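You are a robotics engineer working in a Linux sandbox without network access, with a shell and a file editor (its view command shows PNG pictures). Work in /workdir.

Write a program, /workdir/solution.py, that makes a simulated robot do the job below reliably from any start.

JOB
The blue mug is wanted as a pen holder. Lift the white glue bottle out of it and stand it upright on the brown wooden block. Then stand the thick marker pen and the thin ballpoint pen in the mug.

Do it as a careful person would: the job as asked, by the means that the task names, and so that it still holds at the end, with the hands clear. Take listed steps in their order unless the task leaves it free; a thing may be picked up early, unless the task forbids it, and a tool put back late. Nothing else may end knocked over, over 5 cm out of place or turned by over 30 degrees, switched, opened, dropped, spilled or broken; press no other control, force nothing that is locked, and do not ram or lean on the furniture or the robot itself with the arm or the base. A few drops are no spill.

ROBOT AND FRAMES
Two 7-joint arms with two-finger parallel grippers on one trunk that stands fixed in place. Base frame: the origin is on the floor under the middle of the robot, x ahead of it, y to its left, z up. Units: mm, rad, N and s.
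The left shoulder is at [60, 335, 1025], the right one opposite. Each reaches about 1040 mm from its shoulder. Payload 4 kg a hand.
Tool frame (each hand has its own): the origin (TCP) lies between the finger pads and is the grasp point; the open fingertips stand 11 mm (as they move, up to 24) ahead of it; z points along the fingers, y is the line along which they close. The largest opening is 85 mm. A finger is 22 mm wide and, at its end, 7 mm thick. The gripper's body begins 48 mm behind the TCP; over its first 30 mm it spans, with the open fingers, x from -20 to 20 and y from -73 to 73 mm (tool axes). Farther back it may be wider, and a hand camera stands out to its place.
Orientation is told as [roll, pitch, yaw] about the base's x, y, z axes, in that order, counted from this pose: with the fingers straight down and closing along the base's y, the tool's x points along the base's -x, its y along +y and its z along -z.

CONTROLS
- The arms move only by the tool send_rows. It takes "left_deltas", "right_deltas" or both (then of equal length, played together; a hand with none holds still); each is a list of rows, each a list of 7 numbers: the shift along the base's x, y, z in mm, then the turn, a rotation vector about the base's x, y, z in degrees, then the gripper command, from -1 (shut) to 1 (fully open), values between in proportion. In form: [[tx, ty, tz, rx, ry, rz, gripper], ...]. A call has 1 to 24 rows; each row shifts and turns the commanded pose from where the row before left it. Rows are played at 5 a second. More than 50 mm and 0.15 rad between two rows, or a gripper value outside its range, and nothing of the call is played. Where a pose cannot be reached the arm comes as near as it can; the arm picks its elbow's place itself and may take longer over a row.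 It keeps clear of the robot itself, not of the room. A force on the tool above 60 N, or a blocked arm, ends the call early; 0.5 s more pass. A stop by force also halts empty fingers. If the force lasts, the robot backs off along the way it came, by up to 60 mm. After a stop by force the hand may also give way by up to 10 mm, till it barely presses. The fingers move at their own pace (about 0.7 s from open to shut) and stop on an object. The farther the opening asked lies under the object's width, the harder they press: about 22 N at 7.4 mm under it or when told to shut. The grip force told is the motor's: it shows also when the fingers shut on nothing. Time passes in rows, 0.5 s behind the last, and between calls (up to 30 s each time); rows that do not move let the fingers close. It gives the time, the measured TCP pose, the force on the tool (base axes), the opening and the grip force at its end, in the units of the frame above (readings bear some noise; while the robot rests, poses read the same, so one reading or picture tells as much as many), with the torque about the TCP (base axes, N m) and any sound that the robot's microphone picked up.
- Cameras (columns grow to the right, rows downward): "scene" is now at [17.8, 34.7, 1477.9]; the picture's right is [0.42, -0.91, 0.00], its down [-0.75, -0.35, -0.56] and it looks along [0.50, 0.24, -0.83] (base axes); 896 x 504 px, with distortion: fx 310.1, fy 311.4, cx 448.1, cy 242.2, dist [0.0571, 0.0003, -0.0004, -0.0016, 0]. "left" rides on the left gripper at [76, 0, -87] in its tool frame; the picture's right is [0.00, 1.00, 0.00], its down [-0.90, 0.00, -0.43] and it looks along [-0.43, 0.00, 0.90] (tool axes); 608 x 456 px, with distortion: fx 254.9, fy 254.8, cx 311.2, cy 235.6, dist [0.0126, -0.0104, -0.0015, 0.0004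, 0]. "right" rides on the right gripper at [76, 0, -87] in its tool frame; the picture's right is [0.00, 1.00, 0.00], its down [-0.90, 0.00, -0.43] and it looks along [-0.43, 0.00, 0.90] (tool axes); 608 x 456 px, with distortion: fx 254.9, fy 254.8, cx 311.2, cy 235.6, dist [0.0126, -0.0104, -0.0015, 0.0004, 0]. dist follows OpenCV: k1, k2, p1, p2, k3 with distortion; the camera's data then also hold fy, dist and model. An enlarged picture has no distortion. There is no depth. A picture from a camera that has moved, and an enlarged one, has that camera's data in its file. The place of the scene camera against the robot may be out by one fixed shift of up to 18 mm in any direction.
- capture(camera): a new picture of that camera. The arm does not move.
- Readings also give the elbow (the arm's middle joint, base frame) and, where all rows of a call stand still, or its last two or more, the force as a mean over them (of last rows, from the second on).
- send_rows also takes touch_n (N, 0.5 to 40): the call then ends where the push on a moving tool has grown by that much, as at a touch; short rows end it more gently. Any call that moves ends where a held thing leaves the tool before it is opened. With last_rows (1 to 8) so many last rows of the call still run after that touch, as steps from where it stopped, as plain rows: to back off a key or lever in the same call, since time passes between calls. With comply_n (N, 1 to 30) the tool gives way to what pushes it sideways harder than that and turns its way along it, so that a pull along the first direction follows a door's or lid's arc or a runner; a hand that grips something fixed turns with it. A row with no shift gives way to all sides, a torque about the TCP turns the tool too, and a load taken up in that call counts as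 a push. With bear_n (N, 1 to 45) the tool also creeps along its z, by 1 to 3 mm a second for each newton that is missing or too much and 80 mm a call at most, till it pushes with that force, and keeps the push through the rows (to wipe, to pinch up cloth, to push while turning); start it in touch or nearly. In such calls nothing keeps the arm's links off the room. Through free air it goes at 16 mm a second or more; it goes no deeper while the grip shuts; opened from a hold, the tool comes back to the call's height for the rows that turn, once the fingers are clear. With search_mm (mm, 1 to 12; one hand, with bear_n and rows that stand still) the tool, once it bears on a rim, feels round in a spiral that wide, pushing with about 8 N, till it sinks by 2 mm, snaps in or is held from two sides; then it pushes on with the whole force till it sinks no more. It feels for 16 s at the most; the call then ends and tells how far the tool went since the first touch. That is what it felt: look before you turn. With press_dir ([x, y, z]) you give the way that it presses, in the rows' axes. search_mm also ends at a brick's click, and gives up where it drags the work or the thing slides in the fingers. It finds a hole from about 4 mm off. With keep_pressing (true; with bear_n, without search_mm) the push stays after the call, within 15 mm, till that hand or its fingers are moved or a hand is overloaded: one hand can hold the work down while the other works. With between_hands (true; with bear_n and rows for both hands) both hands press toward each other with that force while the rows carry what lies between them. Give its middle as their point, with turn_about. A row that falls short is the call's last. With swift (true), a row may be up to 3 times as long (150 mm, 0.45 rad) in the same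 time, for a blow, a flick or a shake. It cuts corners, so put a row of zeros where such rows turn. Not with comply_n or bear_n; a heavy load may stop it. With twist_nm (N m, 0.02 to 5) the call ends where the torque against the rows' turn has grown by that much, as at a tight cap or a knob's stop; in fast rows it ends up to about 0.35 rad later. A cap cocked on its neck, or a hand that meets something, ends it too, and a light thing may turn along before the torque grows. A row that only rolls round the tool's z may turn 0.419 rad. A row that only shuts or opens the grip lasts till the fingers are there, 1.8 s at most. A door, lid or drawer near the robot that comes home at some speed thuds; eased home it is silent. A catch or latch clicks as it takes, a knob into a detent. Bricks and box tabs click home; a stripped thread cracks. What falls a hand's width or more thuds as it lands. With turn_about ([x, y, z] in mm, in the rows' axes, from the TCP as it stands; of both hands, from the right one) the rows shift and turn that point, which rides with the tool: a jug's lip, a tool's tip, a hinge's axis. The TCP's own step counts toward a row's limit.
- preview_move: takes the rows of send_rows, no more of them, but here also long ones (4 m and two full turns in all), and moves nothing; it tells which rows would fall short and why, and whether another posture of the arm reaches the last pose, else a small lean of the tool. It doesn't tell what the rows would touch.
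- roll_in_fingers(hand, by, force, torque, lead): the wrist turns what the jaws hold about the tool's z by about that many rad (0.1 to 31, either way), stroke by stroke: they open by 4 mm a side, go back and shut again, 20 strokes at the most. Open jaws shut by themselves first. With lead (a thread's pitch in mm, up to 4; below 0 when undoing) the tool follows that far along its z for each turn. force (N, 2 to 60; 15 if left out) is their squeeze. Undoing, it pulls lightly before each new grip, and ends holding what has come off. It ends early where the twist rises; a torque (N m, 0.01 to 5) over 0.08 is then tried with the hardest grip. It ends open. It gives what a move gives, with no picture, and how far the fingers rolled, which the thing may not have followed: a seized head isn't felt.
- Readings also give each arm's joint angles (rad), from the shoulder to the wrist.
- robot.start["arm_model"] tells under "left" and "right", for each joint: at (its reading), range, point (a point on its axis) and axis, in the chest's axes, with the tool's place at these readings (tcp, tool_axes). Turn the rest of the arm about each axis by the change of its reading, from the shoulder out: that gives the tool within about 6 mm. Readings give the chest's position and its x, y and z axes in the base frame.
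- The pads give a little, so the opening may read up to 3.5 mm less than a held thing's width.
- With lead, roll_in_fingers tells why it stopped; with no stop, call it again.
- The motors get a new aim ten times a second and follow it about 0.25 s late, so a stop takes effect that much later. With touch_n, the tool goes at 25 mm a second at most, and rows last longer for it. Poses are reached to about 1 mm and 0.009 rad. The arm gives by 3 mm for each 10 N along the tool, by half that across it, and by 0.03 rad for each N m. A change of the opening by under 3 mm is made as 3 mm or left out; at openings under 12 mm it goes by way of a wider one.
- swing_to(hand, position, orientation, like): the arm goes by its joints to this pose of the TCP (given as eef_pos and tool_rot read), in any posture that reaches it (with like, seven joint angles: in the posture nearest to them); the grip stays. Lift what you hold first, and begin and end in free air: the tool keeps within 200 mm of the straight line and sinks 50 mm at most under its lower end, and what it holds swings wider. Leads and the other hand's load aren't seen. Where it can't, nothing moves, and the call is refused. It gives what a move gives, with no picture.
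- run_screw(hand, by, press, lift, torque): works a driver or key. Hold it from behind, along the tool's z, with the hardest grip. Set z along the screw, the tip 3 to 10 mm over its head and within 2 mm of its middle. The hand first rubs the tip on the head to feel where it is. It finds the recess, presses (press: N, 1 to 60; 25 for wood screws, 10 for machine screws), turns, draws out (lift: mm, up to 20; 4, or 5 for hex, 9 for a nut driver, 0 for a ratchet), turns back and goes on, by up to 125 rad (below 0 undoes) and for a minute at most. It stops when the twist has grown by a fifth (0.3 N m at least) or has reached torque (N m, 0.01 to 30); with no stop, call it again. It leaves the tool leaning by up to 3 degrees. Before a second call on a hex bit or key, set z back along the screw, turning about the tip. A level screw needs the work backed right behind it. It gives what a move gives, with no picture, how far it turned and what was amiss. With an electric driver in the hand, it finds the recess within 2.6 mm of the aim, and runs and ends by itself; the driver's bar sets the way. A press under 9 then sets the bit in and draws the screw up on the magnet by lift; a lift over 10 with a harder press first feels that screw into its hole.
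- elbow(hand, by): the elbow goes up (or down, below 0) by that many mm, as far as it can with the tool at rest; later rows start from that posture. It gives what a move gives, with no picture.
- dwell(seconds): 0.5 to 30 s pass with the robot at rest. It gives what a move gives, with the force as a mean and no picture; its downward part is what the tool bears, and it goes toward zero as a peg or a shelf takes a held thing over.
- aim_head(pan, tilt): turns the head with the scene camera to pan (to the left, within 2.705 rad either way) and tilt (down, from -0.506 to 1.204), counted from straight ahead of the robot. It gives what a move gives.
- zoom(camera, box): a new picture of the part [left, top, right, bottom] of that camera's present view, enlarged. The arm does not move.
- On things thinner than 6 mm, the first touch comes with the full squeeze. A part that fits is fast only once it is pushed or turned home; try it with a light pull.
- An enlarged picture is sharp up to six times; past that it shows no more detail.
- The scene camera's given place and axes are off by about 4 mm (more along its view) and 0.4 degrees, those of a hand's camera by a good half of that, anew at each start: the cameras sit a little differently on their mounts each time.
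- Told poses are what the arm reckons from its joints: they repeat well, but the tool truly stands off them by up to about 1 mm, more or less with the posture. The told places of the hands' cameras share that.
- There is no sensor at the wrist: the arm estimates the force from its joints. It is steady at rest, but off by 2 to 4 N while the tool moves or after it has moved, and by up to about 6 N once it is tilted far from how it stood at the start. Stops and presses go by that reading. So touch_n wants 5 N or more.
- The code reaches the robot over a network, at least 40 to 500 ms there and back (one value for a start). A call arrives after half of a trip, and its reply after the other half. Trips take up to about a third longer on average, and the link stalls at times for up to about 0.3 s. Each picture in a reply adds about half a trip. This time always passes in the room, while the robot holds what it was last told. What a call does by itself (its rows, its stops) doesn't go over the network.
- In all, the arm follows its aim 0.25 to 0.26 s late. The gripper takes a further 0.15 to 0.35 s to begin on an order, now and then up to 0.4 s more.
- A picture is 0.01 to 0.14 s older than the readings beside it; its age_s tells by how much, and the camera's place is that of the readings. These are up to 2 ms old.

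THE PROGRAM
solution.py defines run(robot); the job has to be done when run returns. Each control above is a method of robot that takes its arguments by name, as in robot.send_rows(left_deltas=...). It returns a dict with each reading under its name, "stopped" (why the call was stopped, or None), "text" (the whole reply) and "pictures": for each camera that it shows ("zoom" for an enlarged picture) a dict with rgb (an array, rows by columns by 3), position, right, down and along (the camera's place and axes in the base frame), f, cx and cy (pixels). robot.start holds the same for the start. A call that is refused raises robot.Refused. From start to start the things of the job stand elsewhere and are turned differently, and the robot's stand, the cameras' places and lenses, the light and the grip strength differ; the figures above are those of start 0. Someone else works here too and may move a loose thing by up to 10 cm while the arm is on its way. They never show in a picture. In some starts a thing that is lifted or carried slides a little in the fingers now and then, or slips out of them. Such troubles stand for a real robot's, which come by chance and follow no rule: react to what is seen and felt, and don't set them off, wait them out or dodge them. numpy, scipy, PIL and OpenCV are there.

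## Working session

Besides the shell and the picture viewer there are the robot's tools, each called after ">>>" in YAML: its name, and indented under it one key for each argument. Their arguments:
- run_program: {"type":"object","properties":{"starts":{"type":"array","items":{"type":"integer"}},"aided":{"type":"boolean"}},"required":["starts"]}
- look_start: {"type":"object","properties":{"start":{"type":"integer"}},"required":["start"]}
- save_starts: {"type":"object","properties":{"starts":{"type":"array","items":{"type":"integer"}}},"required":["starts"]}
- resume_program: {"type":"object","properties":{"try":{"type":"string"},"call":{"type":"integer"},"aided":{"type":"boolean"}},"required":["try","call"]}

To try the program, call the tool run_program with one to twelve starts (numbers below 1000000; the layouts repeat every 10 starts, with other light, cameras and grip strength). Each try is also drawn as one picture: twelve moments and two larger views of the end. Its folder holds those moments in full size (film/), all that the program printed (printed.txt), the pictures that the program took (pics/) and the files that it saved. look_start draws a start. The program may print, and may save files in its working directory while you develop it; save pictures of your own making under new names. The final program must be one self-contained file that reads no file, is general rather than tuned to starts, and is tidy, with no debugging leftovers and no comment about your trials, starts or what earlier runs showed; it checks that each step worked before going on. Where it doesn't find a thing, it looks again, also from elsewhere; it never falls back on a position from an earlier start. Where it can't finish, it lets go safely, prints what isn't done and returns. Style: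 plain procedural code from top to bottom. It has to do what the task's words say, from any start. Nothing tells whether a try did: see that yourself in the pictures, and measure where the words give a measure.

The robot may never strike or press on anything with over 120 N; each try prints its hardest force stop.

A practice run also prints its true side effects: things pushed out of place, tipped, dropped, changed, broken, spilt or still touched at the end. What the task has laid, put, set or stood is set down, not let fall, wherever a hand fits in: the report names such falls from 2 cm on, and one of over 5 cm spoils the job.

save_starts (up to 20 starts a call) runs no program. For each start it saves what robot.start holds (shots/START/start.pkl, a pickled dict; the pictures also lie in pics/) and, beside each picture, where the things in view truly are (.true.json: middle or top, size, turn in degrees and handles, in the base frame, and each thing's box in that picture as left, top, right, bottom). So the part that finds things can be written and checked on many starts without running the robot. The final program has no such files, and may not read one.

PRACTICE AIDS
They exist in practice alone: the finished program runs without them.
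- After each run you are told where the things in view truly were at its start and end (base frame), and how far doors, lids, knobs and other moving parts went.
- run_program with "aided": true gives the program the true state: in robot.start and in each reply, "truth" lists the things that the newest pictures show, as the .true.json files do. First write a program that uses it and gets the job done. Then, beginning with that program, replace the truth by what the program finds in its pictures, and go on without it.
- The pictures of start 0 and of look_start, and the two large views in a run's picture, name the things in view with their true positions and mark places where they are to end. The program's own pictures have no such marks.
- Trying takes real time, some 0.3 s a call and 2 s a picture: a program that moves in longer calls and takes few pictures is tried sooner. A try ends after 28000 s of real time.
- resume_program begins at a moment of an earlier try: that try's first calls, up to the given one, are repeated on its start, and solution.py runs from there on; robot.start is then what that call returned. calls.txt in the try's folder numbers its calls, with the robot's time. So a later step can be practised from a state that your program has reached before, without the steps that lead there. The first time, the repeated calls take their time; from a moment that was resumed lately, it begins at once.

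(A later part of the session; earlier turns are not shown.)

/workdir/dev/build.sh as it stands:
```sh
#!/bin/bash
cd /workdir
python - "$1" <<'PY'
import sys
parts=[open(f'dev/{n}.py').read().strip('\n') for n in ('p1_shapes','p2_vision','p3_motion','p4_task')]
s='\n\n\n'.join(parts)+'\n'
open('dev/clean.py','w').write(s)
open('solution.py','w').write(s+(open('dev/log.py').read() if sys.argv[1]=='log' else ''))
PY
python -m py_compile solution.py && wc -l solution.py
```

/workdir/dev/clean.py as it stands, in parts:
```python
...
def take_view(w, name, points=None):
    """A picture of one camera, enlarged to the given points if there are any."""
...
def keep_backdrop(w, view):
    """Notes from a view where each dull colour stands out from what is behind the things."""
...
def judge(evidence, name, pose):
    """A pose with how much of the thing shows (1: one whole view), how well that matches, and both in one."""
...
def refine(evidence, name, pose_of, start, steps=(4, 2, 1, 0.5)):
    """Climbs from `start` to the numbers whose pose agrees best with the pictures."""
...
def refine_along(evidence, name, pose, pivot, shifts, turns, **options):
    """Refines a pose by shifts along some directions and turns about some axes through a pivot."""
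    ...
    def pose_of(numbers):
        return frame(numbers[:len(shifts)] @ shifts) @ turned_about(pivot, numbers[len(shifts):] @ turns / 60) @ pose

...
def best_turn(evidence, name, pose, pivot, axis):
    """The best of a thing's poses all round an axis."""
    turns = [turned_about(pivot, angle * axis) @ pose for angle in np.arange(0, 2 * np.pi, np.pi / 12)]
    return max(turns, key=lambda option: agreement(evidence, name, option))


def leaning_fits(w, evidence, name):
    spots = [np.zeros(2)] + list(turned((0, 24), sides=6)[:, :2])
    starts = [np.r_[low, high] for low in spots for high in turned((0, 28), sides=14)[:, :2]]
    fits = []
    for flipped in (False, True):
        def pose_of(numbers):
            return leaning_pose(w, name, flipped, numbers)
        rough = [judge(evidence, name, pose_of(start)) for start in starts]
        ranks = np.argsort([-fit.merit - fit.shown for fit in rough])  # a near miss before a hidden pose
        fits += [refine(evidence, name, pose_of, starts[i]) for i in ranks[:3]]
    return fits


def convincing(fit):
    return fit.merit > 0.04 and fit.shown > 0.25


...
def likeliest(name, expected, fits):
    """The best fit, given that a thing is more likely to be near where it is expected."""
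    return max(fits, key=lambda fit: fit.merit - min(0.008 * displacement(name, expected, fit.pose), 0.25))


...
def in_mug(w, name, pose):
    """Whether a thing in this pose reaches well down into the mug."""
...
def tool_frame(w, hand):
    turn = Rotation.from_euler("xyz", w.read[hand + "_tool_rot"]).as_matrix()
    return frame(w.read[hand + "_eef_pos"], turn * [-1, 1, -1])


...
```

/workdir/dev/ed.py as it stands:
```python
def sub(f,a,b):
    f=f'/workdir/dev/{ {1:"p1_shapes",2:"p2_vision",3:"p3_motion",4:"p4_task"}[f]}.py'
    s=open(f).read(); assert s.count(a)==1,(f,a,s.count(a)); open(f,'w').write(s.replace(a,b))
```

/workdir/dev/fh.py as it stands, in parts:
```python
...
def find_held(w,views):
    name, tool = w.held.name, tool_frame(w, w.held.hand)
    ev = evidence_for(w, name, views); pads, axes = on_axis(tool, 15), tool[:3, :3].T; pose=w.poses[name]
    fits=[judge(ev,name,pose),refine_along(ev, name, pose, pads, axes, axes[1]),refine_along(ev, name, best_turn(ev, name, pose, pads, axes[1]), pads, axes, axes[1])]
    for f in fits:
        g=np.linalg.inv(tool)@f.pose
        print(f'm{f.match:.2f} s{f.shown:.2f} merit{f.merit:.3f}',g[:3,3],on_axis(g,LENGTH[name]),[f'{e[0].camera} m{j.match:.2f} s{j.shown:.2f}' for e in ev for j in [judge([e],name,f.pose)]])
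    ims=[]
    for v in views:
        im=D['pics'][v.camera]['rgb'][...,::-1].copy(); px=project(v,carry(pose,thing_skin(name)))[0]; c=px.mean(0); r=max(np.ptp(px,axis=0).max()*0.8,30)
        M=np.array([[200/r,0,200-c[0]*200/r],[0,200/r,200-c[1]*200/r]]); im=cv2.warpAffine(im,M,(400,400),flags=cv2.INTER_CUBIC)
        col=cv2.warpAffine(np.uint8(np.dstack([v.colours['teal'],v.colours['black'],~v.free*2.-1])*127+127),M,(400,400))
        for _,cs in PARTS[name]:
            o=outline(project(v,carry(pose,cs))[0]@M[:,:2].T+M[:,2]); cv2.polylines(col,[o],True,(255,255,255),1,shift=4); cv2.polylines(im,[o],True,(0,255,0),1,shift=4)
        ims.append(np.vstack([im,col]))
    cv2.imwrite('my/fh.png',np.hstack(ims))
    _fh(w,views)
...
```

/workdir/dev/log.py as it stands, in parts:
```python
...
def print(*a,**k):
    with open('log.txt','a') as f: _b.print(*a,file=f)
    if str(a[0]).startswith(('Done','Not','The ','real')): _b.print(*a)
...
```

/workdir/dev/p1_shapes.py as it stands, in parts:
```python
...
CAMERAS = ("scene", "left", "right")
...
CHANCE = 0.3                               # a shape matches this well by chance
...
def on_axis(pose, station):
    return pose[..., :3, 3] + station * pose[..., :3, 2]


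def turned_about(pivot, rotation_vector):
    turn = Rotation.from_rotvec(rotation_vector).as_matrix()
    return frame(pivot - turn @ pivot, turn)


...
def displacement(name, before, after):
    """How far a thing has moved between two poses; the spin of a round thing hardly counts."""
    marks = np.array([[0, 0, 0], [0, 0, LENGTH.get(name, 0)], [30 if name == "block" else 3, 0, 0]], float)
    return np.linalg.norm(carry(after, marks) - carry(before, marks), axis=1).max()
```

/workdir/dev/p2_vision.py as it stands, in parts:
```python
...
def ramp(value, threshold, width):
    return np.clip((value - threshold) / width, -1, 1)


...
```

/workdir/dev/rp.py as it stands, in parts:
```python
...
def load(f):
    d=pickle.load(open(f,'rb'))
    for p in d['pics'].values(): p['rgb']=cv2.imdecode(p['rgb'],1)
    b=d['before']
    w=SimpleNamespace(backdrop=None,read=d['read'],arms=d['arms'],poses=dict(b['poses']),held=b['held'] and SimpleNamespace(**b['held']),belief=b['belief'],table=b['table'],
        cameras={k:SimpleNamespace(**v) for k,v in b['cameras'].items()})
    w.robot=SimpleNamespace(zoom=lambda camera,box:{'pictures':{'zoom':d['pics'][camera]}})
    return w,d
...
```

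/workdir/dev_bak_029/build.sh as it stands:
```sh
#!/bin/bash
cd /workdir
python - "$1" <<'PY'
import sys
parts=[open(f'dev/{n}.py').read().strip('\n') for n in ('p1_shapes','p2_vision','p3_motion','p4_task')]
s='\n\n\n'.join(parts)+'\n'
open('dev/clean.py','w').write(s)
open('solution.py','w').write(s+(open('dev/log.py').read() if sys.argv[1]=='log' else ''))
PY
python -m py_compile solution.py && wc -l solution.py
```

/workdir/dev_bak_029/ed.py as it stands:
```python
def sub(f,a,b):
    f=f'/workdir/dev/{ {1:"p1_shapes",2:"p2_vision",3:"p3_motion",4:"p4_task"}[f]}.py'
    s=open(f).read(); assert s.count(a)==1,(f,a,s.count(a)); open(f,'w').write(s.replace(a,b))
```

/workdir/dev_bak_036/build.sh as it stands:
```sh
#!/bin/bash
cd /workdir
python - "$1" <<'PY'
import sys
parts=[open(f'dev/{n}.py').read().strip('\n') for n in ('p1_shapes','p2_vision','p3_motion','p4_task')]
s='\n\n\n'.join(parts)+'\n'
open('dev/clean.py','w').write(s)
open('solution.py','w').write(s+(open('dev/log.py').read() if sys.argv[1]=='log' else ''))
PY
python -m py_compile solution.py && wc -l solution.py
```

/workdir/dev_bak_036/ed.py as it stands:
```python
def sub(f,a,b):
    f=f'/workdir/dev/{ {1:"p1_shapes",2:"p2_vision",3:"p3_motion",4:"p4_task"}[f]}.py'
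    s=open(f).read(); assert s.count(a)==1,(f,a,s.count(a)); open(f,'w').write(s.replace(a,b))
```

View /workdir/my/fh3.png

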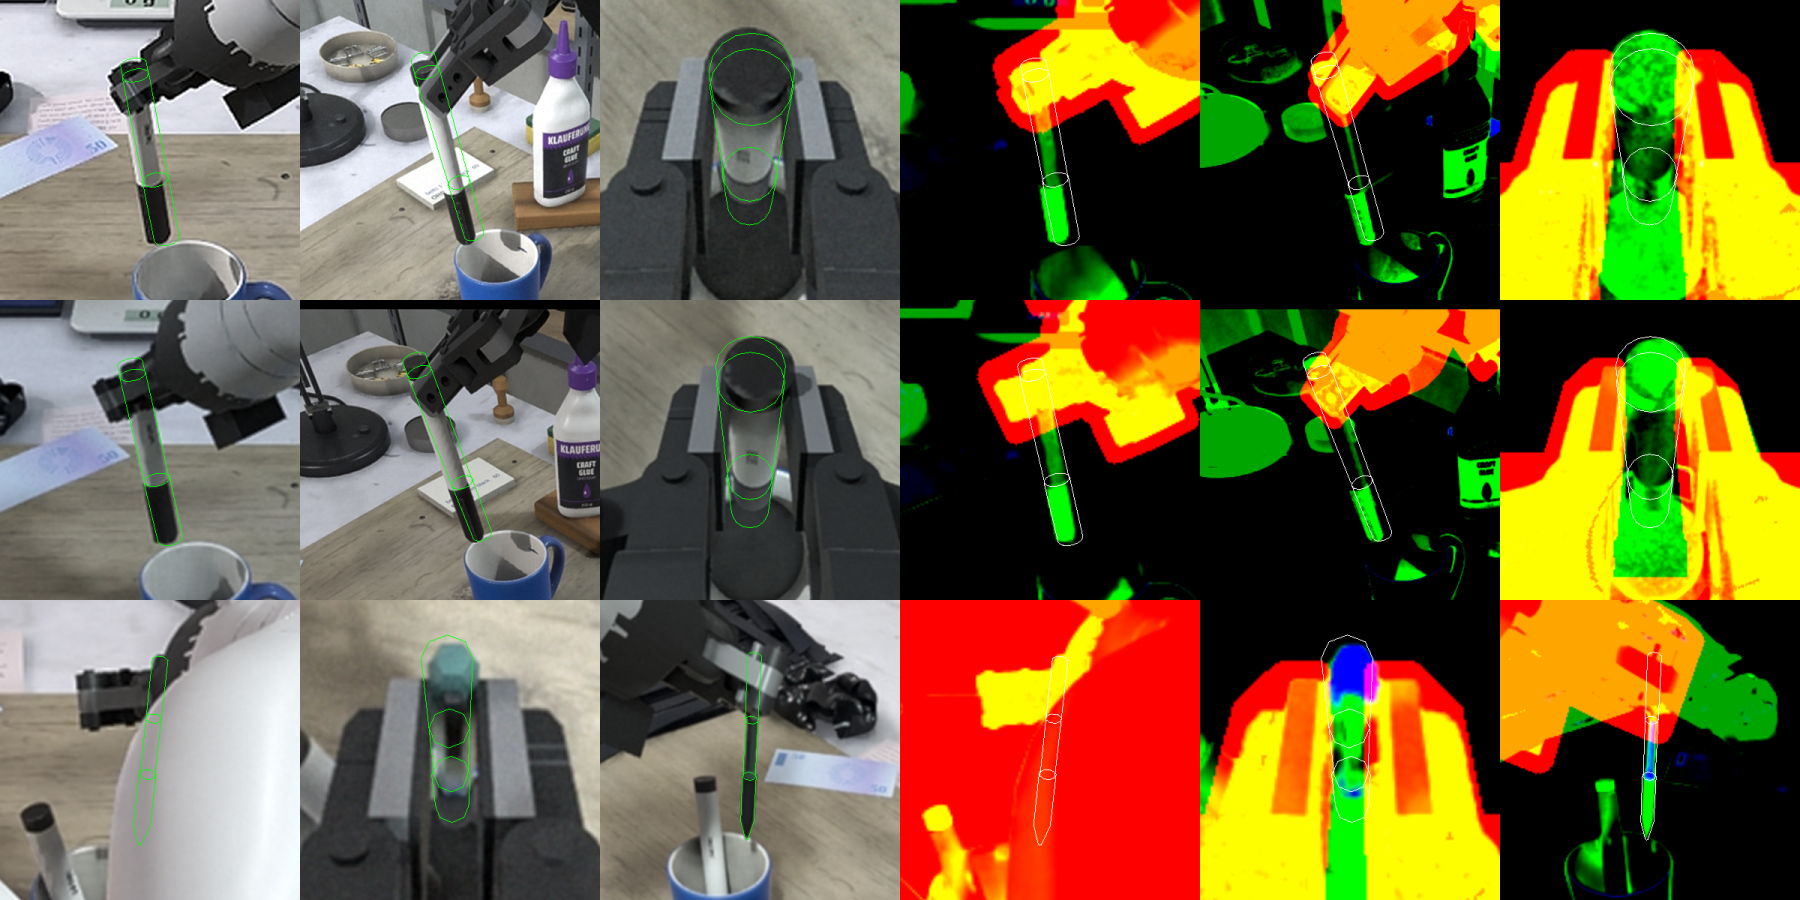

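```bash
cd /workdir; cat > dev/ft.py <<'E'
exec(open('dev/rp.py').read())
import re,collections
part,parts=int(sys.argv[1]),int(sys.argv[2])
cases=[]
for f in sorted(glob.glob('runs/03[678]_start*/log.txt')):
    for l in open(f):
        m=re.match(r'LOOK(\d+).* (mar|bal) held m([-\d.]+) s([\d.]+)',l)
        if m and not ('154' in f and int(m[1])>16): cases.append((f[:-8],int(m[1])))
bd={}; res=collections.Counter(); rng=np.random.default_rng(part); t0=time.time()
runs=sorted({r for r,_ in cases})[part::parts]
for run,n in cases:
    if run not in runs: continue
    if run not in bd:
        w0,d=load(run+'/look01.pkl'); w0.cameras=load(run+'/look02.pkl')[0].cameras; w0.poses=d['after']; w0.table=load(run+'/look02.pkl')[0].table
        keep_backdrop(w0,take_view(w0,'scene')); bd={run:w0.backdrop}
    w,d=load(f'{run}/look{n:02d}.pkl'); w.backdrop=bd[run]
    if not w.held or w.held.name not in d['after']: continue
    name=w.held.name; tool=tool_frame(w,w.held.hand); true=d['after'][name]; exp=tool@w.held.grip
    if '154' in run and n==16: true=turned_about(on_axis(tool,15)+9*tool[:3,0],np.radians(19)*tool[:3,1])@exp
    if in_mug(w,name,exp): continue
    w.poses.update({k:v for k,v in d['after'].items() if k!=name}); 
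    if any(k not in d['pics'] for k in CAMERAS): continue
    views=[take_view(w,c) for c in CAMERAS]; high=exp[2,3]>900
    for ang in (0,rng.choice([-1,1])*rng.uniform(10,25),rng.choice([-1,1])*rng.uniform(25,70)):
        start=exp if ang==0 else turned_about(on_axis(tool,20)+9*tool[:3,0],np.radians(ang)*tool[:3,1])@true
        w.poses[name]=start; w.held.grip=np.linalg.inv(tool)@start
        find_held(w,views); e=displacement(name,true,w.poses[name]); mv=displacement(name,start,w.poses[name])
        out='ok' if e<14 else 'stay' if mv<14 else 'part' if e<displacement(name,true,start)*0.6 else 'WRONG'
        res[name[:3],'hi' if high else 'lo',0 if ang==0 else 1 if abs(ang)<25 else 2,out]+=1
        if out=='WRONG' or (ang==0 and out!='ok'): print(run,n,name,f'ang{ang:.0f} e{e:.0f} mv{mv:.0f}')
pickle.dump(res,open(f'/tmp/ft{part}.pkl','wb'))
E
cat > dev/ft.sh <<'E'
cd /workdir; export OMP_NUM_THREADS=1; python dev/ft.py 0 2 & python dev/ft.py 1 2; wait
python - <<'P'
import pickle,itertools
r=pickle.load(open('/tmp/ft0.pkl','rb'))+pickle.load(open('/tmp/ft1.pkl','rb'))
for n,h in itertools.product(('mar','bal'),('lo','hi')): print(n,h,' | '.join(f'{a}: '+' '.join(f'{o}{r[n,h,a,o]}' for o in ('ok','part','stay','WRONG')) for a in (0,1,2)))
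P
E
time bash dev/ft.sh
```

```text
runs/036_start132 19 ballpoint ang-21 e203 mv191
runs/036_start136 18 ballpoint ang-63 e183 mv126
runs/037_start140 17 ballpoint ang-34 e206 mv183
runs/037_start142 13 marker ang-59 e225 mv170
runs/037_start381 16 ballpoint ang34 e58 mv30
runs/038_start150 19 ballpoint ang-50 e183 mv144
runs/038_start155 10 marker ang68 e241 mv213
runs/038_start155 19 ballpoint ang-34 e210 mv185
runs/038_start157 9 marker ang-22 e41 mv86
runs/036_start131 21 ballpoint ang23 e54 mv34
runs/036_start133 21 ballpoint ang39 e60 mv41
runs/036_start345 21 marker ang59 e243 mv221
runs/036_start345 30 ballpoint ang-57 e200 mv157
runs/036_start345 31 ballpoint ang58 e65 mv48
runs/037_start141 16 marker ang-50 e229 mv192
runs/037_start145 39 ballpoint ang33 e64 mv37
runs/038_start149 19 ballpoint ang17 e22 mv16
runs/038_start149 21 ballpoint ang-61 e211 mv157
runs/038_start152 11 marker ang-61 e229 mv175
runs/038_start154 16 ballpoint ang0 e209 mv205
runs/038_start154 16 ballpoint ang-35 e211 mv197
runs/038_start158 16 ballpoint ang43 e57 mv23
runs/038_start158 17 ballpoint ang-44 e207 mv174
mar lo 0: ok59 part0 stay0 WRONG0 | 1: ok50 part0 stay8 WRONG1 | 2: ok37 part3 stay16 WRONG3
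mar hi 0: ok20 part0 stay0 WRONG0 | 1: ok14 part0 stay6 WRONG0 | 2: ok7 part0 stay11 WRONG2
bal lo 0: ok40 part0 stay0 WRONG0 | 1: ok31 part0 stay9 WRONG0 | 2: ok15 part0 stay25 WRONG0
bal hi 0: ok78 part0 stay0 WRONG1 | 1: ok47 part3 stay26 WRONG3 | 2: ok24 part2 stay40 WRONG13
real	1m16.241s
user	2m16.365s
sys	0m2.213s
```

```bash
cd /workdir; python - <<'E'
import sys; sys.path.insert(0,'dev')
from ed import sub
sub(2,'''    pads, axes = on_axis(tool, 15), tool[:3, :3].T
    pose = w.poses[name]
    if name == "bottle":
        pose = best_turn(evidence, name, pose, pose[:3, 3], pose[:3, 2])
    fits = [judge(evidence, name, pose), refine_along(evidence, name, pose, pads, axes, axes[1])]
    if fits[0].match < CHANCE:
        fits.append(refine_along(evidence, name, best_turn(evidence, name, pose, pads, axes[1]), pads, axes, axes[1]))
    best = likeliest(name, pose, fits)
    if convincing(best) and best.match > fits[0].match + 0.08:
        pose = best.pose
    w.poses[name], w.held.grip = pose, np.linalg.inv(tool) @ pose
''','''    pads, axes = on_axis(tool, 20), tool[:3, :3].T
    pose = w.poses[name]
    if name == "bottle":
        pose = best_turn(evidence, name, pose, pose[:3, 3], pose[:3, 2])
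    expected = judge(evidence, name, pose)
    starts = [expected]
    if expected.match < 0.45:
        swings = [turned_about(pads, angle * axes[1]) @ pose for angle in np.radians(np.arange(-90, 91, 3))]
        starts += sorted((judge(evidence, name, swing) for swing in swings), key=promise)[-2:]
    # The farther the thing would have moved, the plainer the pictures have to show it.
    fits = [refine_along(evidence, name, start.pose, pads, axes, axes[1]) for start in starts]
    fits = [fit for fit in fits if convincing(fit) and fit.match > expected.match + 0.08
            and fit.merit > 0.0015 * displacement(name, pose, fit.pose)]
    if fits:
        pose = likeliest(name, pose, fits).pose
    w.poses[name], w.held.grip = pose, np.linalg.inv(tool) @ pose
''')
sub(2,'''        rough = [judge(evidence, name, pose_of(start)) for start in starts]
        ranks = np.argsort([-fit.merit - fit.shown for fit in rough])  # a near miss before a hidden pose
        fits += [refine(evidence, name, pose_of, starts[i]) for i in ranks[:3]]
    return fits

''','''        ranked = sorted(starts, key=lambda start: promise(judge(evidence, name, pose_of(start))))
        fits += [refine(evidence, name, pose_of, start) for start in ranked[-3:]]
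    return fits


def promise(fit):
    """Ranks rough fits: a near miss is worth more than a pose in which the thing would be hidden."""
    return fit.merit + fit.shown

''')
E
bash dev/build.sh log; time bash dev/ft.sh
```

```text
1371 solution.py
runs/038_start159 28 ballpoint ang26 e71 mv54
runs/036_start137 9 marker ang-23 e56 mv103
runs/036_start137 9 marker ang-28 e55 mv108
runs/038_start158 9 marker ang18 e56 mv19
mar lo 0: ok59 part0 stay0 WRONG0 | 1: ok54 part1 stay2 WRONG2 | 2: ok51 part2 stay5 WRONG1
mar hi 0: ok20 part0 stay0 WRONG0 | 1: ok16 part0 stay4 WRONG0 | 2: ok14 part0 stay6 WRONG0
bal lo 0: ok40 part0 stay0 WRONG0 | 1: ok40 part0 stay0 WRONG0 | 2: ok40 part0 stay0 WRONG0
bal hi 0: ok79 part0 stay0 WRONG0 | 1: ok72 part1 stay6 WRONG0 | 2: ok62 part0 stay16 WRONG1
real	2m1.406s
user	3m35.298s
sys	0m2.540s
```

```bash
cd /workdir; cp dev/p2_vision.py /tmp/p2_a.py; cat dev/ev.sh; head -30 dev/vt.py; python - <<'E'
import sys; sys.path.insert(0,'dev')
from ed import sub
sub(2,'ramp(light, -0.3, 0.2)','ramp(light, -0.65, 0.2)')
E
bash dev/build.sh log; time bash dev/ft.sh
```

```text
#!/bin/bash
# events of runs: plans, stops, moved things
for r in "$@"; do echo "== $r"; python - runs/$r/log.txt <<'PY'
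import sys,re
last=None
for l in open(sys.argv[1]):
    l=l.rstrip().replace(', ',',')
    if l.startswith('LOOK'):
        n=l.split()[0]; out=[]
        for p in l.split(' | ')[1:]:
            m=re.search(r' d\[(.*?)\]',p); err=max(abs(int(x)) for x in m.group(1).split(',')) if m else 0
            if err>7 or 'NONE' in p or ('@' in p and 'held' not in p and n!='LOOK1'): out.append(p)
        if out: print(n,' | '.join(out)[:200])
    elif l.startswith('  plan'):
        k=re.sub(r' cpu.*','',l); key=k[k.index(']')+1:]
        if key!=last: print(k)
        last=key
    elif l.startswith('   t'):
        if 'STOP' in l and not ' touch ' in l and 'changed' not in l or ('STOP' in l and '-v' in sys.argv): print(re.sub(r' F\[.*?\]','',l)[:160])
        elif 'STOP' in l: print(re.sub(r' F\[.*?\]','',l).split(' STOP')[0],'touch')
    elif l.startswith('   elbow'):
        q=eval(l[l.index('['):l.index(']')+1])
        if q[5]<0.5 or q[1]>0.5: print(l)
    elif l.startswith('   grip') or l.startswith('BENCH') or l.startswith('CLOSE_IN'): pass
    else: print(l[:150])
PY
done
exec(open('dev/rp.py').read())
def undist(c):
    K=np.array([[c['f'],0,c['cx']],[0,c['fy'],c['cy']],[0,0,1]]); K2=K.copy();K2[1,1]=c['f']
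    return dict(c,rgb=cv2.undistort(c['rgb'],K,np.array(c['dist']),None,K2))
start=pickle.load(open('shots/0/start.pkl','rb'))
for k,f in enumerate(sorted(glob.glob('runs/010*/survey.pkl'))):
    d=pickle.load(open(f,'rb')); t0=time.time()
    class R:
        wide=True
        def zoom(s,camera,box): return {'pictures':{'zoom':undist(d[camera+'_raw']) if s.wide else d[camera]}}
    R.start=start
    w=set_up(R()); w.read=d['r']
    ok=find_bench(w,[take_view(w,c) for c in CAMERAS]); t1=time.time(); tb=w.table
    w.robot.wide=False
    seen=look(w,250); print(f[5:16],ok,f'{t1-t0:.1f} {time.time()-t1:.1f}',report(w,d,seen).replace(' | ','|'))
    keep_backdrop(w,w.views[0]); seen=look(w); print('                    ',report(w,d,seen).replace(' | ','|'))
1371 solution.py
runs/038_start157 9 marker ang0 e55 mv55
runs/038_start157 9 marker ang-22 e33 mv78
runs/038_start159 28 ballpoint ang26 e71 mv54
runs/038_start162 10 marker ang0 e16 mv18
runs/036_start137 9 marker ang-23 e56 mv103
runs/036_start137 9 marker ang-28 e55 mv108
runs/037_start147 11 marker ang0 e20 mv17
mar lo 0: ok56 part0 stay0 WRONG3 | 1: ok54 part0 stay3 WRONG2 | 2: ok52 part2 stay4 WRONG1
mar hi 0: ok20 part0 stay0 WRONG0 | 1: ok18 part0 stay2 WRONG0 | 2: ok15 part0 stay5 WRONG0
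bal lo 0: ok40 part0 stay0 WRONG0 | 1: ok40 part0 stay0 WRONG0 | 2: ok40 part0 stay0 WRONG0
bal hi 0: ok79 part0 stay0 WRONG0 | 1: ok73 part1 stay5 WRONG0 | 2: ok62 part0 stay16 WRONG1
real	2m14.925s
user	3m35.780s
sys	0m2.722s
```

```bash
cd /workdir; cp /tmp/p2_a.py dev/p2_vision.py; bash dev/build.sh log; python dev/fh.py 036_start137 9; cp my/fh.png my/fh1.png; python dev/fh.py 038_start157 9; cp my/fh.png my/fh2.png;  python dev/fh.py 038_start158 9; python - <<'E'
import cv2,numpy as np
ims=[cv2.imread(f'/workdir/my/{n}.png') for n in ('fh1','fh2','fh')]
cv2.imwrite('/workdir/my/fh3.png',np.vstack([cv2.resize(np.hstack([i[:400],i[400:]]),(1800,300),interpolation=cv2.INTER_AREA) for i in ims]))
E
```

```text
1371 solution.py
m0.58 s0.63 merit0.179 [-92.4   0.   88.2] [17.  0.  9.] ['scene m0.30 s0.00', 'left m0.58 s0.92', 'right m0.30 s0.00']
m0.76 s0.54 merit0.244 [-85.6   1.   95. ] [15.3  1.   5.3] ['scene m0.30 s0.00', 'left m0.76 s0.88', 'right m0.30 s0.00']
m0.84 s0.47 merit0.251 [-73.9   1.  103. ] [16.3  1.   2.6] ['scene m0.30 s0.00', 'left m0.84 s0.85', 'right m0.30 s0.00']
m0.44 s0.62 merit0.086 [-92.1   0.   88. ] [17.2 -0.   8.8] ['scene m0.30 s0.00', 'left m0.44 s0.92', 'right m0.30 s0.00']
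m0.80 s0.47 merit0.234 [-65.6   1.  116. ] [14.5  1.   7.4] ['scene m0.30 s0.00', 'left m0.80 s0.88', 'right m0.30 s0.00']
m0.78 s0.47 merit0.227 [-65.7   1.  110.1] [16.7  1.   3.2] ['scene m0.30 s0.00', 'left m0.78 s0.85', 'right m0.30 s0.00']
m0.66 s0.45 merit0.159 [17.   0.   9.8] [-91.8   0.   89.7] ['scene m0.30 s0.00', 'left m0.66 s0.83', 'right m0.30 s0.00']
m0.68 s0.48 merit0.179 [16.9  0.  11.8] [-98.7   0.   81.5] ['scene m0.30 s0.00', 'left m0.68 s0.84', 'right m0.30 s0.00']
m0.68 s0.48 merit0.179 [16.9  0.  11.8] [-98.7   0.   81.5] ['scene m0.30 s0.00', 'left m0.68 s0.84', 'right m0.30 s0.00']
```

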